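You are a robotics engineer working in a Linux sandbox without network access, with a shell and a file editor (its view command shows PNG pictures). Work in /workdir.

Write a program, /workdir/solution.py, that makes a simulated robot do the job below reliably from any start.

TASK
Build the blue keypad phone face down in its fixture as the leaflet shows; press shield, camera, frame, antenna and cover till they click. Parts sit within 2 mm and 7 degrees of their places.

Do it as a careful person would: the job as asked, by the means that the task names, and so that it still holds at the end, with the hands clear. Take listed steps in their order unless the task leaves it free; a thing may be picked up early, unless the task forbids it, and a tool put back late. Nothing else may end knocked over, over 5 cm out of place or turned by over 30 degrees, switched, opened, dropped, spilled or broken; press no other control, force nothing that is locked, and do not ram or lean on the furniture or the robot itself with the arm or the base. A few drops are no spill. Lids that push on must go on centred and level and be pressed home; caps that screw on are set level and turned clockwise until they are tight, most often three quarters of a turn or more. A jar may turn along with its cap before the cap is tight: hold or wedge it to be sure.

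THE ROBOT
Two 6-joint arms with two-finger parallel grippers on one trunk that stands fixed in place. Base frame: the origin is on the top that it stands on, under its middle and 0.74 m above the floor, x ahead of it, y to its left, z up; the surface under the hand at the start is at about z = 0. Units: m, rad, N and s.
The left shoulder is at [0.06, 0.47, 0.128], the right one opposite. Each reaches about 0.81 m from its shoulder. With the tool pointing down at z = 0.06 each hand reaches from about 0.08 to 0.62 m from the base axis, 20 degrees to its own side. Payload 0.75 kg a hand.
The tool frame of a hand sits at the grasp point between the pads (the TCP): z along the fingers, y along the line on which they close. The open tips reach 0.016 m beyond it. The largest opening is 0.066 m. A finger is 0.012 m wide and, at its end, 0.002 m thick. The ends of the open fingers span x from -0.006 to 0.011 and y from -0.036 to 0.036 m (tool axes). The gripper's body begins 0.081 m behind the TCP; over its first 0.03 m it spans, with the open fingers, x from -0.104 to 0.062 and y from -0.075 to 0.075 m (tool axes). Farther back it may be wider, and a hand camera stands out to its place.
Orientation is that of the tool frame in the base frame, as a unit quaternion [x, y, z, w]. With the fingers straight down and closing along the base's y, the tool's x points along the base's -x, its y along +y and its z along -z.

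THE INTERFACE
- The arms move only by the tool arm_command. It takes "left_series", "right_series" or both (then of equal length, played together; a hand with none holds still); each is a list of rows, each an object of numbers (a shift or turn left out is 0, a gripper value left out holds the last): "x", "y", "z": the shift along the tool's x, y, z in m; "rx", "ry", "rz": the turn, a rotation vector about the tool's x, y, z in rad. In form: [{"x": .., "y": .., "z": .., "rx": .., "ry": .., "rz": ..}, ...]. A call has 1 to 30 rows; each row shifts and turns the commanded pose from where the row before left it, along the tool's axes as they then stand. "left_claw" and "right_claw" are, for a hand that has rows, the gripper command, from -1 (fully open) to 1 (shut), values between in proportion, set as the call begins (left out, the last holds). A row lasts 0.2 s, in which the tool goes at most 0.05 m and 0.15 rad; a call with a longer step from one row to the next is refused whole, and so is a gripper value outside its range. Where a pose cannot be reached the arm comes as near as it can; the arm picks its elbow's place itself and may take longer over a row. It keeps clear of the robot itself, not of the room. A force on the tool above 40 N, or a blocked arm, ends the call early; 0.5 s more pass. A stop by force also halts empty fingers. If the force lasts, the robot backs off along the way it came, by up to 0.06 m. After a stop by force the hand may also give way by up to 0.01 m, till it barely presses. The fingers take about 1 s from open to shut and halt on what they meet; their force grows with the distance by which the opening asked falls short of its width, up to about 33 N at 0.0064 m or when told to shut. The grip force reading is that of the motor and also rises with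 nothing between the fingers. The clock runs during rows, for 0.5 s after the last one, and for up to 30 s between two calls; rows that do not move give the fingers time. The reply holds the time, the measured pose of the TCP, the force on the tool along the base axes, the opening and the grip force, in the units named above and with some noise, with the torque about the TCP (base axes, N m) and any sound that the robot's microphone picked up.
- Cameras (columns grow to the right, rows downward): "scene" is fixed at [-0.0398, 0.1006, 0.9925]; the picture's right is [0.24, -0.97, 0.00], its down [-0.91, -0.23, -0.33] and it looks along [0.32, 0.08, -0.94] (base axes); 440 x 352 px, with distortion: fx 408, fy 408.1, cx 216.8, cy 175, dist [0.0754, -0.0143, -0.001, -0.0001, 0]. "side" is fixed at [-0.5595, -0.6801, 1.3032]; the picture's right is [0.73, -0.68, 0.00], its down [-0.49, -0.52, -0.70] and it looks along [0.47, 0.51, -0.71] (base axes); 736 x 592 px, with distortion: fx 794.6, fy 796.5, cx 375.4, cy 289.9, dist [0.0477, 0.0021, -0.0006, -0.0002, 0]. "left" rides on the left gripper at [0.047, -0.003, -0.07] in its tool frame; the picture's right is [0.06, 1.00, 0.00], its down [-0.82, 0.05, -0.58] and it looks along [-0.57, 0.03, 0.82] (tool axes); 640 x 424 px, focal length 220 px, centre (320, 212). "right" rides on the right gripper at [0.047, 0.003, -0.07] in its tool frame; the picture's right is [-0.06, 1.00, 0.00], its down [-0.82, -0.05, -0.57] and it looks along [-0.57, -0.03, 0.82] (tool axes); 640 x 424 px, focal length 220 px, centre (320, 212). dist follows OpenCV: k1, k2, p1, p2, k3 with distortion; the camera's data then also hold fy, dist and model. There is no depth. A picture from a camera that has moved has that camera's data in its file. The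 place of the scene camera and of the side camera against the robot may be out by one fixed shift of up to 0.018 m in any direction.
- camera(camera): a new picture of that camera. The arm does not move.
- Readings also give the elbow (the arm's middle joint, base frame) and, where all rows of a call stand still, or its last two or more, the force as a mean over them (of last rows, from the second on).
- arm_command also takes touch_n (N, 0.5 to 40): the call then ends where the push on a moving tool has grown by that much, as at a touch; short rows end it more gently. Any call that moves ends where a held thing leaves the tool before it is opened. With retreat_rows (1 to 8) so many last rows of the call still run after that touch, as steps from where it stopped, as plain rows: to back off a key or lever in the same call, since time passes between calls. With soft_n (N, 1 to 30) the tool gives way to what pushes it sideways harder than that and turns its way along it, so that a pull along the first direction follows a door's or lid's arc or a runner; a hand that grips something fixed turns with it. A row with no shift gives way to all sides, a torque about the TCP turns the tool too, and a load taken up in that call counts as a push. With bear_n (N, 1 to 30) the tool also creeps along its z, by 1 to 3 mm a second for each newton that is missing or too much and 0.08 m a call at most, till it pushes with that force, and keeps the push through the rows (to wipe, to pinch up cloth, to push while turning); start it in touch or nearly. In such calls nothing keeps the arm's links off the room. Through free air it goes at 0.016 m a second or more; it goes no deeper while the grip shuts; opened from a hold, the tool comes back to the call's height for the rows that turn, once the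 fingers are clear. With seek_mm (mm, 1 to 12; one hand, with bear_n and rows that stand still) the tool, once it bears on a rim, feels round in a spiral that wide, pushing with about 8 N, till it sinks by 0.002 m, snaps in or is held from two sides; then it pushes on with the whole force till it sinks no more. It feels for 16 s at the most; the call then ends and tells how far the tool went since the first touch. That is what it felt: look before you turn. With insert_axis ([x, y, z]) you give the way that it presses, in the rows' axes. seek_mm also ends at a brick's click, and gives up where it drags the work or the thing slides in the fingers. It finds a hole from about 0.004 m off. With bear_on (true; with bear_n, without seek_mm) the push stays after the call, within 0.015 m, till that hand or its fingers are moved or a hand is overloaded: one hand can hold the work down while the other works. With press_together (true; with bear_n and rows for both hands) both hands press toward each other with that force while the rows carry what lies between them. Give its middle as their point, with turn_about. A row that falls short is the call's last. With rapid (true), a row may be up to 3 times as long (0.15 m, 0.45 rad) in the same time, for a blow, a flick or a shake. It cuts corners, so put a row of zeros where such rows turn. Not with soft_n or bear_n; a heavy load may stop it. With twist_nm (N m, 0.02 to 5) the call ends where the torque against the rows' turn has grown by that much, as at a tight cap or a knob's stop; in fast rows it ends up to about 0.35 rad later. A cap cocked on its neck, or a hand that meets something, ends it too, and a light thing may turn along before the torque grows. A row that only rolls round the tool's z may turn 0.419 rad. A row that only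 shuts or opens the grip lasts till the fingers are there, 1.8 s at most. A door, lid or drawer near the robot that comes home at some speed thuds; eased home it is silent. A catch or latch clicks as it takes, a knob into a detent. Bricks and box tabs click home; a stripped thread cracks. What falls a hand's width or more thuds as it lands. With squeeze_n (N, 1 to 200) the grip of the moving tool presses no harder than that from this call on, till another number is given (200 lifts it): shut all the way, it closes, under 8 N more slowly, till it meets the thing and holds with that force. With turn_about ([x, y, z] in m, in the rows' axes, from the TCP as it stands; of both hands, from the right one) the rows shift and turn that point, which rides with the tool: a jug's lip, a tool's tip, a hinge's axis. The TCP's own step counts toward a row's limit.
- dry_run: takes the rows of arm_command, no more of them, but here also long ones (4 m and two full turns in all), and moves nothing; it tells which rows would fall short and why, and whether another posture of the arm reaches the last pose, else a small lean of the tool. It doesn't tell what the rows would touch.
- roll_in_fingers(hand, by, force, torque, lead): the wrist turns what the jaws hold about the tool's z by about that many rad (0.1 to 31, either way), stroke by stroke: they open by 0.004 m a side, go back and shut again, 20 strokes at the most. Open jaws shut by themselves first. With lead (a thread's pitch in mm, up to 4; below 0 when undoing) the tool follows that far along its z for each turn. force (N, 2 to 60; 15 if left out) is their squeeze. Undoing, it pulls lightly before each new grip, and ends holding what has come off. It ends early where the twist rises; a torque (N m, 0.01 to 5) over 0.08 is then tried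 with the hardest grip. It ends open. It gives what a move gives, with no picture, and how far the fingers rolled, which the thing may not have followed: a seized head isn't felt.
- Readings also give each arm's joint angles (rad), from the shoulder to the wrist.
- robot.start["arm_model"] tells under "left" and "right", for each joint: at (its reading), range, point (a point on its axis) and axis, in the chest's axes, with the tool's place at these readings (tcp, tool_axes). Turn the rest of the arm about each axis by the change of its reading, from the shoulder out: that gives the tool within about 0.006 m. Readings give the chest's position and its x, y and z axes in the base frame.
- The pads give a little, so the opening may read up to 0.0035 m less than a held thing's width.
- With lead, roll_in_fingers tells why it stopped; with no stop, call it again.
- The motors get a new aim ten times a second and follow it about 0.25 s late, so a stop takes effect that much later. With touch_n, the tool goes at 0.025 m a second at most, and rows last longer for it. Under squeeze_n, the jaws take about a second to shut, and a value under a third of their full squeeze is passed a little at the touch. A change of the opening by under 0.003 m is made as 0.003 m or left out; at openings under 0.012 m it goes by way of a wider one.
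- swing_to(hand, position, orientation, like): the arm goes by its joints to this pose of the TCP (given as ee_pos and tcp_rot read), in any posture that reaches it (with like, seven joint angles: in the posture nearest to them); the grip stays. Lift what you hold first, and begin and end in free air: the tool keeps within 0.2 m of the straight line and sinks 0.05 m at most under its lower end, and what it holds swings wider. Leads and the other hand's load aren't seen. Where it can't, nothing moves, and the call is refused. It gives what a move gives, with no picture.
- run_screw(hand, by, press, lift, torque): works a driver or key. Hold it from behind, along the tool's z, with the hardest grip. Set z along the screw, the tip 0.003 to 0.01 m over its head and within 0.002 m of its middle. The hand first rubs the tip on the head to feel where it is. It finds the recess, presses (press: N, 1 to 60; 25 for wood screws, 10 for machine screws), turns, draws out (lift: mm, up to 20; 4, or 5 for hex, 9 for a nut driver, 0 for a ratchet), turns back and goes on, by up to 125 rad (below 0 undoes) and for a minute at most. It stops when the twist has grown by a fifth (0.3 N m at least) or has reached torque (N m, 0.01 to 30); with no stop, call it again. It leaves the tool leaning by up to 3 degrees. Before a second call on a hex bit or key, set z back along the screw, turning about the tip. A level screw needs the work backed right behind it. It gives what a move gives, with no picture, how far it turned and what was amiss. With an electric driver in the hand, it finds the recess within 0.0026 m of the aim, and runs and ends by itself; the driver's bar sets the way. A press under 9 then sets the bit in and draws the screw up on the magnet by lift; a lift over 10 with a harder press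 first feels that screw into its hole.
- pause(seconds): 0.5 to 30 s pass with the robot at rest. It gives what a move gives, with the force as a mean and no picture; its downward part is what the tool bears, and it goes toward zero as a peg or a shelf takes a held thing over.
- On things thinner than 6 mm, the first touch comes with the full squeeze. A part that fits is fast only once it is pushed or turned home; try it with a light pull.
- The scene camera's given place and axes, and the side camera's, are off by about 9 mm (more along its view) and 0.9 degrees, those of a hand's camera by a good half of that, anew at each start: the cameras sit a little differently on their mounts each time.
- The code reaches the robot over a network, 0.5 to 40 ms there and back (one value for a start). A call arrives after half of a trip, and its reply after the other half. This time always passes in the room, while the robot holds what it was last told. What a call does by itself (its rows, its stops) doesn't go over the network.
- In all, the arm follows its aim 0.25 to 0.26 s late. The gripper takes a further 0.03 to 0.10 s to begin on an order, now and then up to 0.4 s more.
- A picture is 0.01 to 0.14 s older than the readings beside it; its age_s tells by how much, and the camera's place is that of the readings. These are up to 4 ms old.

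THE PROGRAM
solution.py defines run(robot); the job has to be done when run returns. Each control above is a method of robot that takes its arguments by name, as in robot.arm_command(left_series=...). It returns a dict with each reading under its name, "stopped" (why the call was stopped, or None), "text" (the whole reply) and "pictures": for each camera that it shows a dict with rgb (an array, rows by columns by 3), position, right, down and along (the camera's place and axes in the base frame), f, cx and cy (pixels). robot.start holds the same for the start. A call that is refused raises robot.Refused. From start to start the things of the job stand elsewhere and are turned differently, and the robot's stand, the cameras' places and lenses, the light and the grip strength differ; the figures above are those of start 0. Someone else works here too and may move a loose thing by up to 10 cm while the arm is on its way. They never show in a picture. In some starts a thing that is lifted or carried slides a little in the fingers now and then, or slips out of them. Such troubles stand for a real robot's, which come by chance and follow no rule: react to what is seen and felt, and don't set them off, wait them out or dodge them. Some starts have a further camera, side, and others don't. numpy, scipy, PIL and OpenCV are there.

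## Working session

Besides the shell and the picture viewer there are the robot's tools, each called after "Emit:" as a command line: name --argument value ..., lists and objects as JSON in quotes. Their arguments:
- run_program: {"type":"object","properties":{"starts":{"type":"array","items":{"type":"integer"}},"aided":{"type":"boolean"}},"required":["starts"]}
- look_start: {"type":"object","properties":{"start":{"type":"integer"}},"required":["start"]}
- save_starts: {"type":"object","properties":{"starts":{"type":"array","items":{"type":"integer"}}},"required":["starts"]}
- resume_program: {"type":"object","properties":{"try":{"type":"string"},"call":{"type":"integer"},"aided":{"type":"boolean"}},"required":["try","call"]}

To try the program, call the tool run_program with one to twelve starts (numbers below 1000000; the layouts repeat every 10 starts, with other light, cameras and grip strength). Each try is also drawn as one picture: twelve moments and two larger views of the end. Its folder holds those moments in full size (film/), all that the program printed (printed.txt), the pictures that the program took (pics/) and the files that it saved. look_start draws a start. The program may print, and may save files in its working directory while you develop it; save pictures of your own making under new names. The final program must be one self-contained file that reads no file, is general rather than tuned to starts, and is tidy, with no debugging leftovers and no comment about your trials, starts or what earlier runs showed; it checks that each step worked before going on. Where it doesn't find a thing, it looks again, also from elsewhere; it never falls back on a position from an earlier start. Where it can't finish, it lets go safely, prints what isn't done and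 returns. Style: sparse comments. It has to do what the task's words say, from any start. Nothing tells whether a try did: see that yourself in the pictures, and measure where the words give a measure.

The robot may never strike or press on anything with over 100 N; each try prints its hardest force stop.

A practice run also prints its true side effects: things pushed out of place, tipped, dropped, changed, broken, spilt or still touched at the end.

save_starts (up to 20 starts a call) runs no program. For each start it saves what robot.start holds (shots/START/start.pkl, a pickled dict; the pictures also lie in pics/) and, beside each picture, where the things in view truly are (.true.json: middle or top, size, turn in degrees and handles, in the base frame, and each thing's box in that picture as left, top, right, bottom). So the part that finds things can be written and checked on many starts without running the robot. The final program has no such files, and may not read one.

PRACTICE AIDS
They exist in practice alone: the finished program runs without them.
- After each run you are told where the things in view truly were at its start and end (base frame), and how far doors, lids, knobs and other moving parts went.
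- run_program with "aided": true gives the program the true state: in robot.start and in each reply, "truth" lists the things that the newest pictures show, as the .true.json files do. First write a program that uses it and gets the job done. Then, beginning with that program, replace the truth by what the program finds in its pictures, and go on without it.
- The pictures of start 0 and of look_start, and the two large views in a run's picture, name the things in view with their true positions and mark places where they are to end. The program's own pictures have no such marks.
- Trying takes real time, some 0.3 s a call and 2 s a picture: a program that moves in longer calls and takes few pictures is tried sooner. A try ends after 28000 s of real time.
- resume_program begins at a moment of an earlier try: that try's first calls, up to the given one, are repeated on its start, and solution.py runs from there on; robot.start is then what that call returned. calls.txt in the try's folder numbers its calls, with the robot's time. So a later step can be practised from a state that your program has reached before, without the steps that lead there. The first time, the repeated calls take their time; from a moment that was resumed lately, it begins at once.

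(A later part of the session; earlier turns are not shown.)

Emit:
run_program --starts '[21,22]' --aided true

```text
start 21: the program ran to its end; ended at 440 s after 225 calls; force stops 0; side effects: none; picture: runs/029_start21/film.png
truly, at the start (base frame, m): front shell middle [0.211, 0.334, 0.018], turned -67.0 degrees; green main board middle [0.289, 0.365, 0.015], turned -71.0 degrees; display module middle [0.226, -0.075, 0.015], turned -57.0 degrees; key sheet middle [0.272, -0.154, 0.016], turned -63.0 degrees; earpiece middle [0.278, -0.029, 0.015], turned -60.0 degrees; microphone middle [0.3, -0.067, 0.015], turned -60.0 degrees; ringer speaker middle [0.332, -0.002, 0.016], turned -60.0 degrees; vibration motor middle [0.36, -0.051, 0.016], turned -60.0 degrees; torch lamp middle [0.385, -0.094, 0.016], turned -60.0 degrees; white battery middle [0.437, -0.043, 0.016], turned -57.0 degrees; shield can middle [0.325, -0.11, 0.015], turned -56.0 degrees; camera module middle [0.349, -0.152, 0.018], turned -60.0 degrees; inner frame middle [0.367, 0.395, 0.011], turned -68.0 degrees; antenna block middle [0.393, 0.033, 0.016], turned -63.0 degrees; back cover middle [0.446, 0.425, 0.011], turned -70.0 degrees; parts board middle [0.34, -0.069, 0.007], turned -60.0 degrees
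truly, at the end (base frame, m): front shell middle [0.211, 0.336, 0.018], turned -66.0 degrees; green main board middle [0.289, 0.365, 0.015], turned -71.0 degrees; display module middle [0.226, -0.075, 0.015], turned -57.0 degrees; key sheet middle [0.272, -0.154, 0.016], turned -63.0 degrees; earpiece middle [0.278, -0.029, 0.015], turned -60.0 degrees; microphone middle [0.3, -0.067, 0.015], turned -60.0 degrees; ringer speaker middle [0.332, -0.002, 0.016], turned -60.0 degrees; vibration motor middle [0.36, -0.051, 0.016], turned -60.0 degrees; torch lamp middle [0.385, -0.094, 0.016], turned -60.0 degrees; white battery middle [0.437, -0.043, 0.016], turned -57.0 degrees; shield can middle [0.325, -0.11, 0.015], turned -56.0 degrees; camera module middle [0.349, -0.152, 0.018], turned -60.0 degrees; inner frame middle [0.367, 0.395, 0.011], turned -68.0 degrees; antenna block middle [0.393, 0.033, 0.016], turned -63.0 degrees; back cover middle [0.446, 0.425, 0.011], turned -70.0 degrees; brown mailer left front ear middle [0.222, -0.43, 0.002], turned to -0.0 degrees (shut 90.0, open 0.0)
truly, parts that move: brown mailer left wall top turns from 90 (shut) to 0 (open) degrees: 0 at the start, 0 to 0 on the way, 0 at the end; brown mailer left front ear turns from 90 (shut) to 0 (open) degrees: -0 at the start, -0 to -0 on the way, -0 at the end
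dropped: looking for it
FAILED the front shell was not found
Stopped: the front shell was not found.
Not fitted: front shell, display, key sheet, microphone, earpiece, main board, shield, camera, inner frame, torch, motor, ringer, battery, antenna, back cover.

start 22: the program ran to its end; ended at 4115 s after 2107 calls; force stops 0; side effects: none; picture: runs/029_start22/film.png
truly, at the start (base frame, m): front shell middle [0.231, 0.444, 0.018], turned -89.0 degrees; green main board middle [0.315, 0.442, 0.015], turned -93.0 degrees; display module middle [0.159, -0.067, 0.015], turned -74.0 degrees; key sheet middle [0.18, -0.156, 0.016], turned -80.0 degrees; earpiece middle [0.222, -0.038, 0.015], turned -77.0 degrees; microphone middle [0.232, -0.081, 0.015], turned -77.0 degrees; ringer speaker middle [0.281, -0.028, 0.016], turned -77.0 degrees; vibration motor middle [0.294, -0.082, 0.016], turned -77.0 degrees; torch lamp middle [0.305, -0.131, 0.016], turned -77.0 degrees; white battery middle [0.369, -0.098, 0.016], turned -74.0 degrees; shield can middle [0.243, -0.129, 0.015], turned -73.0 degrees; camera module middle [0.254, -0.176, 0.018], turned -77.0 degrees; inner frame middle [0.399, 0.441, 0.011], turned -90.0 degrees; antenna block middle [0.349, -0.012, 0.016], turned -80.0 degrees; back cover middle [0.483, 0.439, 0.011], turned -92.0 degrees; parts board middle [0.27, -0.094, 0.007], turned -77.0 degrees
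truly, at the end (base frame, m): front shell middle [0.31, 0.17, 0.013], turned -90.0 degrees; green main board middle [0.31, 0.17, 0.016], turned -90.0 degrees; display module middle [0.31, 0.141, 0.012], turned -90.0 degrees; key sheet middle [0.118, -0.069, 0.008], turned -76.0 degrees; earpiece middle [0.084, -0.075, 0.002], turned 98.0 degrees; microphone middle [0.31, 0.23, 0.012], turned 90.0 degrees; ringer speaker middle [0.297, 0.141, 0.023], turned -165.0 degrees; vibration motor middle [0.324, 0.141, 0.023], turned 140.0 degrees; torch lamp middle [0.158, -0.069, 0.017], turned 151.0 degrees; white battery middle [0.181, -0.062, 0.014], turned -77.0 degrees; shield can middle [0.092, -0.093, 0.005], turned -73.0 degrees; camera module middle [0.378, 0.073, 0.006], turned 60.0 degrees; inner frame middle [0.31, 0.17, 0.018], turned -90.0 degrees; antenna block middle [0.207, -0.057, 0.009], turned -169.0 degrees; back cover middle [0.31, 0.17, 0.025], turned -90.0 degrees; brown mailer left wall top middle [0.308, -0.387, 0.002], turned to 0.0 degrees (shut 90.0, open 0.0)
truly, parts that move: brown mailer left wall top turns from 90 (shut) to 0 (open) degrees: 0 at the start, 0 to 0 on the way, 0 at the end; brown mailer left front ear turns from 90 (shut) to 0 (open) degrees: -0 at the start, -0 to -0 on the way, -0 at the end; brown mailer left inner wall turns from 90 (shut) to 0 (open) degrees: 0 at the start, 0 to 0 on the way, 0 at the end; brown mailer left outer wall turns from 90 (shut) to 0 (open) degrees: -0 at the start, -0 to -0 on the way, -0 at the end; brown mailer left lid wing turns from 90 (shut) to 0 (open) degrees: 0 at the start, 0 to 0 on the way, 0 at the end
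dropped: looking for it
dropped: looking for it
dropped: looking for it
FAILED the key sheet is out of reach
tumbled: looking for it
tumbled: looking for it
FAILED the earpiece is out of reach
dropped: looking for it
dropped: looking for it
FAILED the shield is out of reach
tumbled: looking for it
FAILED the camera was not found
dropped: looking for it
tumbled: looking for it
the torch is not where it was: looking for it
the torch is not where it was: looking for it
the torch is not where it was: looking for it
the torch is not where it was: looking for it
the torch is not where it was: looking for it
the torch is no longer under the fingers: looking for it
the torch is no longer under the fingers: looking for it
the fingers did not close on the torch: looking for it
FAILED the torch was not found
tumbled: looking for it
tumbled: looking for it
dropped: looking for it
FAILED the battery is out of reach
tumbled: looking for it
FAILED the antenna was not found
dropped: looking for it
Not fitted: key sheet, earpiece, shield, camera, torch, battery, antenna.
```

```bash
cd /workdir && grep -E "####|SEEK|sightings|^# |choose" runs/029_start21/dev.txt | sed 's/  */ /g; s/array//' | cut -c1-200 | head -24
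```

```text
 choose left [0. 0. 2.5 0. 0. 0. ] 56.0 66.0 0.0
#### DROP front shell 56 [244.14 283.89 39.28]
# dropped
SEEK 56 t=90 ['front shell']
 sightings 68 0.53(207 339 12 -65/3) 0.29(210 341 20 112/11) 0.07(209 321 14 98/7) 0.07(192 400 11 -77/1) true (([211., 336., 13.]), -66.0, 0)
 sightings 75 0.30(211 341 17 114/10) 0.18(211 340 12 -69/5) 0.09(229 366 15 5/16) 0.08(192 368 11 -49/15) true (([211., 336., 13.]), -66.0, 0)
# inspect False 0.71/473 c0.05 [208. 339.4 13.2] -65 lean 0 true [211. 336. 13.] -66.0 0
 sightings 85 0.58(209 339 12 -65/2) 0.31(208 339 12 115/4) 0.03(277 375 11 112/20) 0.03(401 350 12 27/1) true (([211., 336., 13.]), -66.0, 0)
 sightings 88 0.12(209 154 0 -89/0) 0.11(209 154 0 91/0) 0.05(252 291 13 -159/13) 0.05(249 298 14 21/5) true (([211., 336., 13.]), -66.0, 0)
 sightings 90 0.32(211 341 13 -66/14) 0.31(212 341 14 114/13) 0.27(192 389 15 114/12) 0.26(193 388 16 -66/11) true (([211., 336., 13.]), -66.0, 0)
 sightings 93 0.18(182 395 11 -63/10) 0.09(189 388 11 110/1) 0.07(183 404 11 109/5) 0.07(197 363 14 121/4) true (([211., 336., 13.]), -66.0, 0)
 sightings 96 0.14(184 393 12 -57/13) 0.10(185 390 10 121/17) 0.09(198 368 17 -53/12) 0.08(197 368 16 127/14) true (([211., 336., 13.]), -66.0, 0)
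# inspect False 0.27/688 c0.08 [183.1 393.3 9.7] 116 lean 6 true [211. 336. 13.] -66.0 0
 sightings 105 0.14(211 139 1 91/0) 0.14(211 124 0 -89/0) 0.09(231 129 1 -110/6) 0.08(229 125 -3 69/16) true (([211., 336., 13.]), -66.0, 0)
 sightings 108 0.15(209 167 1 91/0) 0.15(210 171 -0 -89/0) 0.08(189 176 1 179/1) 0.05(210 144 2 -155/2) true (([211., 336., 13.]), -66.0, 0)
# inspect False 0.21/1021 c0.04 [210.1 173.6 -0.3] -89 lean 0 true [211. 336. 13.] -66.0 0
 sightings 118 0.05(435 366 11 -158/2) 0.04(278 304 12 -158/10) 0.04(277 304 14 21/3) 0.03(435 367 14 22/9) true (([211., 336., 13.]), -66.0, 0)
 sightings 120 0.08(314 554 -1 -179/0) 0.07(327 563 2 -179/0) 0.06(313 563 2 1/0) 0.05(285 374 12 -71/7) true (([211., 336., 13.]), -66.0, 0)
 sightings 122 0.06(327 117 14 168/8) 0.06(285 149 8 89/9) 0.05(284 153 9 -89/5) 0.04(328 116 14 -13/9) true (([211., 336., 13.]), -66.0, 0)
 sightings 125 0.14(210 46 0 -89/0) 0.13(249 26 1 -157/10) 0.13(249 25 -1 24/9) 0.06(291 -5 2 -153/8) true (([211., 336., 13.]), -66.0, 0)
 sightings 128 0.15(209 31 -3 -89/10) 0.13(208 52 -0 -89/0) 0.09(232 16 0 -149/0) 0.08(228 13 0 31/0) true (([211., 336., 13.]), -66.0, 0)
 sightings 131 0.13(212 32 2 -88/8) 0.13(212 50 -0 -89/0) 0.12(215 32 4 91/3) 0.12(211 49 -1 91/0) true (([211., 336., 13.]), -66.0, 0)
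 sightings 134 0.15(209 43 -0 -89/0) 0.09(202 37 -1 94/20) 0.08(187 33 -0 126/0) 0.06(229 21 1 23/0) true (([211., 336., 13.]), -66.0, 0)
# inspect False 0.19/1639 c0.09 [203.7 28.9 -14.4] -90 lean 40 true [211. 336. 13.] -66.0 0
```

```bash
cd /workdir && grep -E "####|SEEK|^# |choose|INSTALL" runs/029_start22/dev.txt | sed 's/  */ /g; s/array//' | cut -c1-130 | awk '/inspect False/{n++; if(n>3) next} !/inspect False/{if(n>3) print "   ... "n" false"; n=0} {print}' | head -190
```

```text
INSTALL 38 t=60 ['front shell']
 choose left [35. 0. 2.5 0. 0. 0. ] 56.0 66.0 0.0
#### DROP front shell 61 [305.92 143.7 21.56]
# dropped
SEEK 61 t=83 ['front shell']
# inspect True 0.69/1748 c0.60 [299.8 206.4 11.6] -89 lean 3 true [304. 202. 8.] -90.0 3
 choose left [0. 0. 2.5 0. 0. 0. ] 56.0 66.0 0.0
INSTALL 96 t=134 ['display']
 choose left [0. 0. 1.2 0. 0. 0. ] 36.0 46.0 1.8
#### DROP display 110 [251.32 68.35 41.98]
# dropped
SEEK 110 t=151 ['display']
# inspect True 0.59/641 c0.54 [192.5 -9.1 4.5] -73 lean 13 true [193. -11. 0.] -74.0 13
 choose left [0. 0. 1.2 0. 0. 0. ] 36.0 46.0 1.8
INSTALL 152 t=208 ['key sheet']
 choose right [ 0. 0. 2.6 0. 0. 90. ] 55.0 65.0 0
#### DROP key sheet 167 [155.28 -69. 28. ]
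# dropped
SEEK 167 t=231 ['key sheet']
# inspect True 0.85/1080 c0.69 [ 168.3 -101.4 8.8] -76 lean 9 true [ 168. -104. 6.] -77.0 9
 choose right [ 0. 0. 3.2 0. 0. 180. ] 45.0 55.0 0
#### FAILED the key sheet is out of reach
INSTALL 231 t=278 ['microphone']
 choose right [ 0. 0. 1.8 0. 0. 180. ] 12.0 22.0 0
#### TUMBLE microphone 244 [295.56 97.58 47.33]
# tumbled
SEEK 244 t=298 ['microphone']
# inspect True 0.59/144 c0.41 [286.8 61.9 -0.3] -6 lean 0 true [289. 58. 0.] 173.0 0
 choose left [2.2 0. 1.8 0. 0. 0. ] 12.0 22.0 5.5
INSTALL 280 t=379 ['earpiece']
 choose left [-2.2 0. 1.8 0. 0. 0. ] 16.0 26.0 5.5
#### TUMBLE earpiece 293 [310.53 -0.83 47.3 ]
# tumbled
SEEK 293 t=397 ['earpiece']
# inspect True 0.90/148 c0.48 [309.3 -43.1 9.3] 164 lean 90 true [313. -47. 6.] -5.0 90
 choose right [ 1.11 0. 1.9 -105.8 -0. 145.62] 16.0 26.0 10.5
SEEK 349 t=494 ['earpiece']
# inspect True 0.91/131 c0.52 [156. -63.9 18.1] -75 lean 1 true [159. -65. 18.] 105.0 0
#### FAILED the earpiece is out of reach
INSTALL 385 t=518 ['display']
INSTALL 390 t=545 ['microphone']
INSTALL 394 t=550 ['main board']
 choose left [ 8.5 0. -1.2 0. 0. 0. ] 44.0 54.0 7.2
#### DROP main board 412 [305.54 303.64 44.57]
# dropped
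SEEK 412 t=575 ['main board']
# inspect True 0.85/845 c0.66 [302.1 411.5 12.8] -89 lean 0 true [310. 409. 13.] -89.0 0
 choose left [ 8.5 0. -1.2 0. 0. 0. ] 44.0 54.0 7.2
INSTALL 452 t=631 ['shield']
 choose right [ 0. 0. 0.9 0. 0. 180. ] 30.0 40.0 0
#### DROP shield 465 [185.78 -84.96 42.02]
# dropped
SEEK 465 t=650 ['shield']
# inspect True 0.60/386 c0.41 [ 241.6 -127.8 11.9] -76 lean 5 true [ 244. -130. 13.] -76.0 0
 choose right [ 0. 0. 0.9 0. 0. 180. ] 30.0 40.0 0
#### FAILED the shield is out of reach
INSTALL 524 t=714 ['camera']
 choose right [ 0. 0. 3. 0. 0. 180.] 12.0 22.0 0
#### TUMBLE camera 536 [315.73 59.94 43.95]
# tumbled
SEEK 536 t=730 ['camera']
# inspect False 0.32/101 c0.05 [279.5 -13.2 18. ] 133 lean 176 true [378. 73. 0.] 60.0 90
# inspect False 0.35/137 c0.21 [373.2 27.9 10.1] -165 lean 167 true [378. 73. 0.] 60.0 90
# inspect False 0.82/152 c0.18 [368.7 79.3 5.2] -37 lean 89 true [378. 73. 0.] 60.0 90
   ... 31 false
#### FAILED the camera was not found
INSTALL 839 t=1596 ['main board']
INSTALL 843 t=1604 ['inner frame']
 choose left [0. 0. 2.8 0. 0. 0. ] 56.0 66.0 0.0
#### DROP inner frame 857 [352.59 325.87 40.88]
# dropped
SEEK 857 t=1626 ['inner frame']
# inspect True 0.75/1999 c0.63 [387.2 417.9 5.9] -87 lean 0 true [396. 414. 6.] -88.0 0
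 choose left [0. 0. 2.8 0. 0. 0. ] 56.0 66.0 0.0
INSTALL 898 t=1692 ['torch']
 choose right [ 0. 0. 2.5 0. 0. 180. ] 12.0 22.0 0
#### TUMBLE torch 913 [193.38 80.68 52.78]
# tumbled
SEEK 913 t=1717 ['torch']
# inspect True 0.76/116 c0.34 [163.2 178.8 3.1] -42 lean 89 true [169. 175. 0.] -74.0 90
 choose left [ 1.05 0. 3.03 0. -72. 0. ] 12.0 22.0 11.166666666666666
SEEK 963 t=1804 ['torch']
# inspect True 0.66/133 c0.43 [161. -67.4 30. ] -164 lean 169 true [164. -68. 23.] 16.0 169
 choose right [ 0. 0. 2.56 -0. -147. -0. ] 12.0 22.0 11.166666666666666
# the torch is not where it was
SEEK 983 t=1844 ['torch']
# inspect True 0.76/133 c0.52 [161. -67.3 29.6] -165 lean 170 true [164. -68. 23.] 16.0 169
 choose right [ 0. 0. 2.56 -0. -147. -0. ] 12.0 22.0 11.166666666666666
# the torch is not where it was
SEEK 1004 t=1890 ['torch']
# inspect True 0.72/131 c0.49 [161. -67.3 29.5] -165 lean 169 true [164. -68. 23.] 16.0 169
 choose right [ 0. 0. 2.56 -0. -147. -0. ] 12.0 22.0 11.166666666666666
# the torch is not where it was
SEEK 1025 t=1934 ['torch']
# inspect True 0.75/129 c0.51 [161.1 -67.3 29.3] -165 lean 169 true [164. -68. 23.] 16.0 169
 choose right [ 0. 0. 2.56 -0. -147. -0. ] 12.0 22.0 11.166666666666666
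# the torch is not where it was
SEEK 1046 t=1981 ['torch']
# inspect True 0.77/129 c0.53 [161.1 -67.2 29.2] -165 lean 168 true [164. -68. 23.] 16.0 169
 choose right [ 0. 0. 2.56 -0. -147. -0. ] 12.0 22.0 11.166666666666666
# the torch is not where it was
SEEK 1067 t=2023 ['torch']
# inspect True 0.73/124 c0.50 [161.1 -67.1 29.1] -164 lean 167 true [164. -68. 23.] 16.0 169
 choose right [ 0. 0. 2.56 -0. -147. -0. ] 12.0 22.0 11.166666666666666
# the torch is no longer under the fingers
SEEK 1091 t=2072 ['torch']
# inspect True 0.73/130 c0.52 [161.1 -67.2 29.1] -165 lean 167 true [164. -68. 23.] 16.0 169
 choose right [ 0. 0. 2.56 -0. -147. -0. ] 12.0 22.0 11.166666666666666
# the torch is no longer under the fingers
SEEK 1115 t=2123 ['torch']
# inspect True 0.74/121 c0.52 [161.2 -67. 28.8] -165 lean 166 true [164. -68. 23.] 16.0 169
 choose right [ 0. 0. 2.56 -0. -147. -0. ] 12.0 22.0 11.166666666666666
SEEK 1161 t=2202 ['torch']
# inspect True 0.75/113 c0.35 [159.3 -68. 15.5] -164 lean 92 true [159. -71. 13.] 4.0 90
 choose right [ 1.33 0. 7.9 85.89 0. 158.19] 12.0 22.0 11.166666666666666
SEEK 1200 t=2271 ['torch']
# inspect False 0.69/162 c0.10 [156.8 -65.7 11.6] 17 lean 1 true [159. -67. 13.] -164.0 180
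# inspect True 0.81/120 c0.62 [156.6 -65.8 17.6] -163 lean 179 true [159. -67. 13.] -164.0 180
 choose right [ 0. -4.62 1.72 117.56 117.56 -18.62] 8.0 18.0 10.5
SEEK 1243 t=2356 ['torch']
# inspect False 0.71/162 c0.10 [157.5 -70. 11.6] 16 lean 2 true [160. -72. 13.] -165.0 180
# inspect False 0.68/176 c0.12 [157.3 -70.1 11.6] 16 lean 0 true [160. -72. 13.] -165.0 180
# inspect False 0.42/202 c0.19 [ 86.2 -79.5 4. ] 108 lean 91 true [160. -72. 13.] -165.0 180
# inspect True 0.59/127 c0.31 [ 122.1 -100.9 0.5] -144 lean 87 true [160. -72. 13.] -165.0 180
 choose right [-0.5 -4. 3. 69.28 69.28 69.28] 6.01 11.01 7.5
# the fingers did not close on the torch
SEEK 1306 t=2499 ['torch']
# inspect False 0.69/164 c0.09 [157.6 -69.6 11.6] 16 lean 2 true [160. -70. 13.] -165.0 180
# inspect False 0.17/36 c0.12 [-20.9 -40.9 5.9] -168 lean 90 true [160. -70. 13.] -165.0 180
# inspect False 0.43/193 c0.17 [ 81. -77.6 5. ] 102 lean 178 true [160. -70. 13.] -165.0 180
   ... 24 false
#### FAILED the torch was not found
INSTALL 1566 t=3161 ['motor']
 choose right [ 0. 0. 2.4 0. 0. 180. ] 12.0 22.0 0
#### TUMBLE motor 1579 [378.06 24.75 44.49]
# tumbled
SEEK 1579 t=3192 ['motor']
# inspect True 0.75/171 c0.50 [420.4 62. -0.5] 0 lean 0 true [425. 58. 0.] -132.0 0
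 choose left [0. 0. 2.4 0. 0. 0. ] 12.0 22.0 9.4
INSTALL 1611 t=3241 ['ringer']
 choose left [0. 0. 2.6 0. 0. 0. ] 20.0 30.0 9.4
#### TUMBLE ringer 1629 [249.39 61.67 44.3 ]
# tumbled
SEEK 1629 t=3264 ['ringer']
# inspect True 0.88/324 c0.62 [246.4 86.8 -0.2] -0 lean 1 true [251. 85. 0.] -76.0 0
 choose left [0. 0. 2.6 0. 0. 0. ] 20.0 30.0 9.4
INSTALL 1663 t=3318 ['battery']
 choose right [ 0. 0. 2.2 0. 0. 180. ] 40.0 50.0 0
#### DROP battery 1677 [259.85 -81.05 43.54]
# dropped
SEEK 1677 t=3338 ['battery']
# inspect True 0.82/654 c0.60 [366.6 -95.1 11.9] -75 lean 1 true [369. -98. 13.] -76.0 0
 choose right [ 0. 0. 2.2 0. 0. 180. ] 40.0 50.0 0
#### FAILED the battery is out of reach
INSTALL 1754 t=3420 ['antenna']
 choose left [0. 0. 2.5 0. 0. 0. ] 42.0 52.0 9.1
#### TUMBLE antenna 1767 [275.59 21.14 48.61]
# tumbled
SEEK 1767 t=3440 ['antenna']
# inspect True 0.71/380 c0.55 [269.7 15.4 4.9] 102 lean 92 true [274. 16. 0.] -46.0 90
 choose left [ 0.08 0. 2.9 0. 55. 0. ] 42.0 52.0 10.5
SEEK 1812 t=3512 ['antenna']
# inspect False 0.51/348 c0.32 [205. -55.9 13.7] -168 lean 177 true [207. -57. 6.] -169.0 180
# inspect False 0.43/234 c0.13 [185.9 -83.7 6.9] 107 lean 155 true [207. -57. 6.] -169.0 180
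# inspect False 0.36/249 c0.01 [304.7 10.2 6.6] 103 lean 175 true [207. -57. 6.] -169.0 180
   ... 16 false
#### FAILED the antenna was not found
INSTALL 2037 t=4009 ['motor']
INSTALL 2041 t=4015 ['ringer']
INSTALL 2045 t=4020 ['back cover']
 choose left [0. 0. 3. 0. 0. 0.] 56.0 66.0 0.0
#### DROP back cover 2058 [405.18 336.03 45.19]
# dropped
SEEK 2058 t=4042 ['back cover']
# inspect True 0.67/825 c0.55 [457.8 419.5 7.3] -91 lean 5 true [465. 414. 6.] -91.0 0
 choose left [0. 0. 3. 0. 0. 0.] 56.0 66.0 0.0
```

```bash
cd /workdir; ls; wc -l src/*; cat mk.sh
```

```text
M.pkl
PS.pkl
V.pkl
bundle.py
cand.pkl
crop.py
dev.py
ds.py
e1.py
e2.py
e3.py
e4.py
e5.py
e6.py
e7.py
ed.py
fin.py
geo.py
h0.pkl
h1.pkl
ident.pkl
ident0.pkl
ident1.pkl
j_026_start10.pkl
j_026_start13.pkl
j_026_start14.pkl
kin.py
lab.py
lg.sh
m0.py
m1.py
mk.sh
mont.py
mount0.pkl
ovs.py
pics
plot.py
rp.py
runs
shots
show.py
sk.py
sm.py
small.py
solution.py
src
start0
t1.py
t10.py
t11.py
t12.py
t13.py
t14.py
t15.py
t16.py
t17.py
t18.py
t19.py
t2.py
t20.py
t21.py
t22.py
t23.py
t24.py
t25.py
t26.py
t27.py
t28.py
t29.py
t3.py
t30.py
t31.py
t32.py
t33.py
t34.py
t35.py
t36.py
t37.py
t38.py
t39.py
t4.py
t40.py
t41.py
t42.py
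t43.py
t44.py
t45.py
t46.py
t47.py
t48.py
t49.py
t5.py
t50.py
t51.py
t52.py
t53.py
t54.py
t55.py
t56.py
t57.py
t58.py
t59.py
t6.py
t60.py
t61.py
t62.py
t63.py
t64.py
t65.py
t66.py
t67.py
t68.py
t69.py
t7.py
t70.py
t71.py
t72.py
t73.py
t74.py
t8.py
t9.py
tl.py
tools.py
v
vis.py
w1.pkl
w2.pkl
w3.pkl
wd.py
x1.py
x2.py
x3.py
x4.py
x5.py
z_dev.py
   89 src/a_geometry.py
  114 src/b_world.py
   74 src/c_shapes.py
  191 src/d_models.py
  287 src/e_vision.py
  177 src/f_arm.py
  535 src/g_task.py
 1467 total
#!/bin/sh
cd /workdir; if [ -n "$1" ]; then cat src/*.py z_dev.py $1 > solution.py; else cat src/*.py > solution.py; fi; python -c "import ast;ast.parse(open('solution.py').read())"; wc -l solution.py
```

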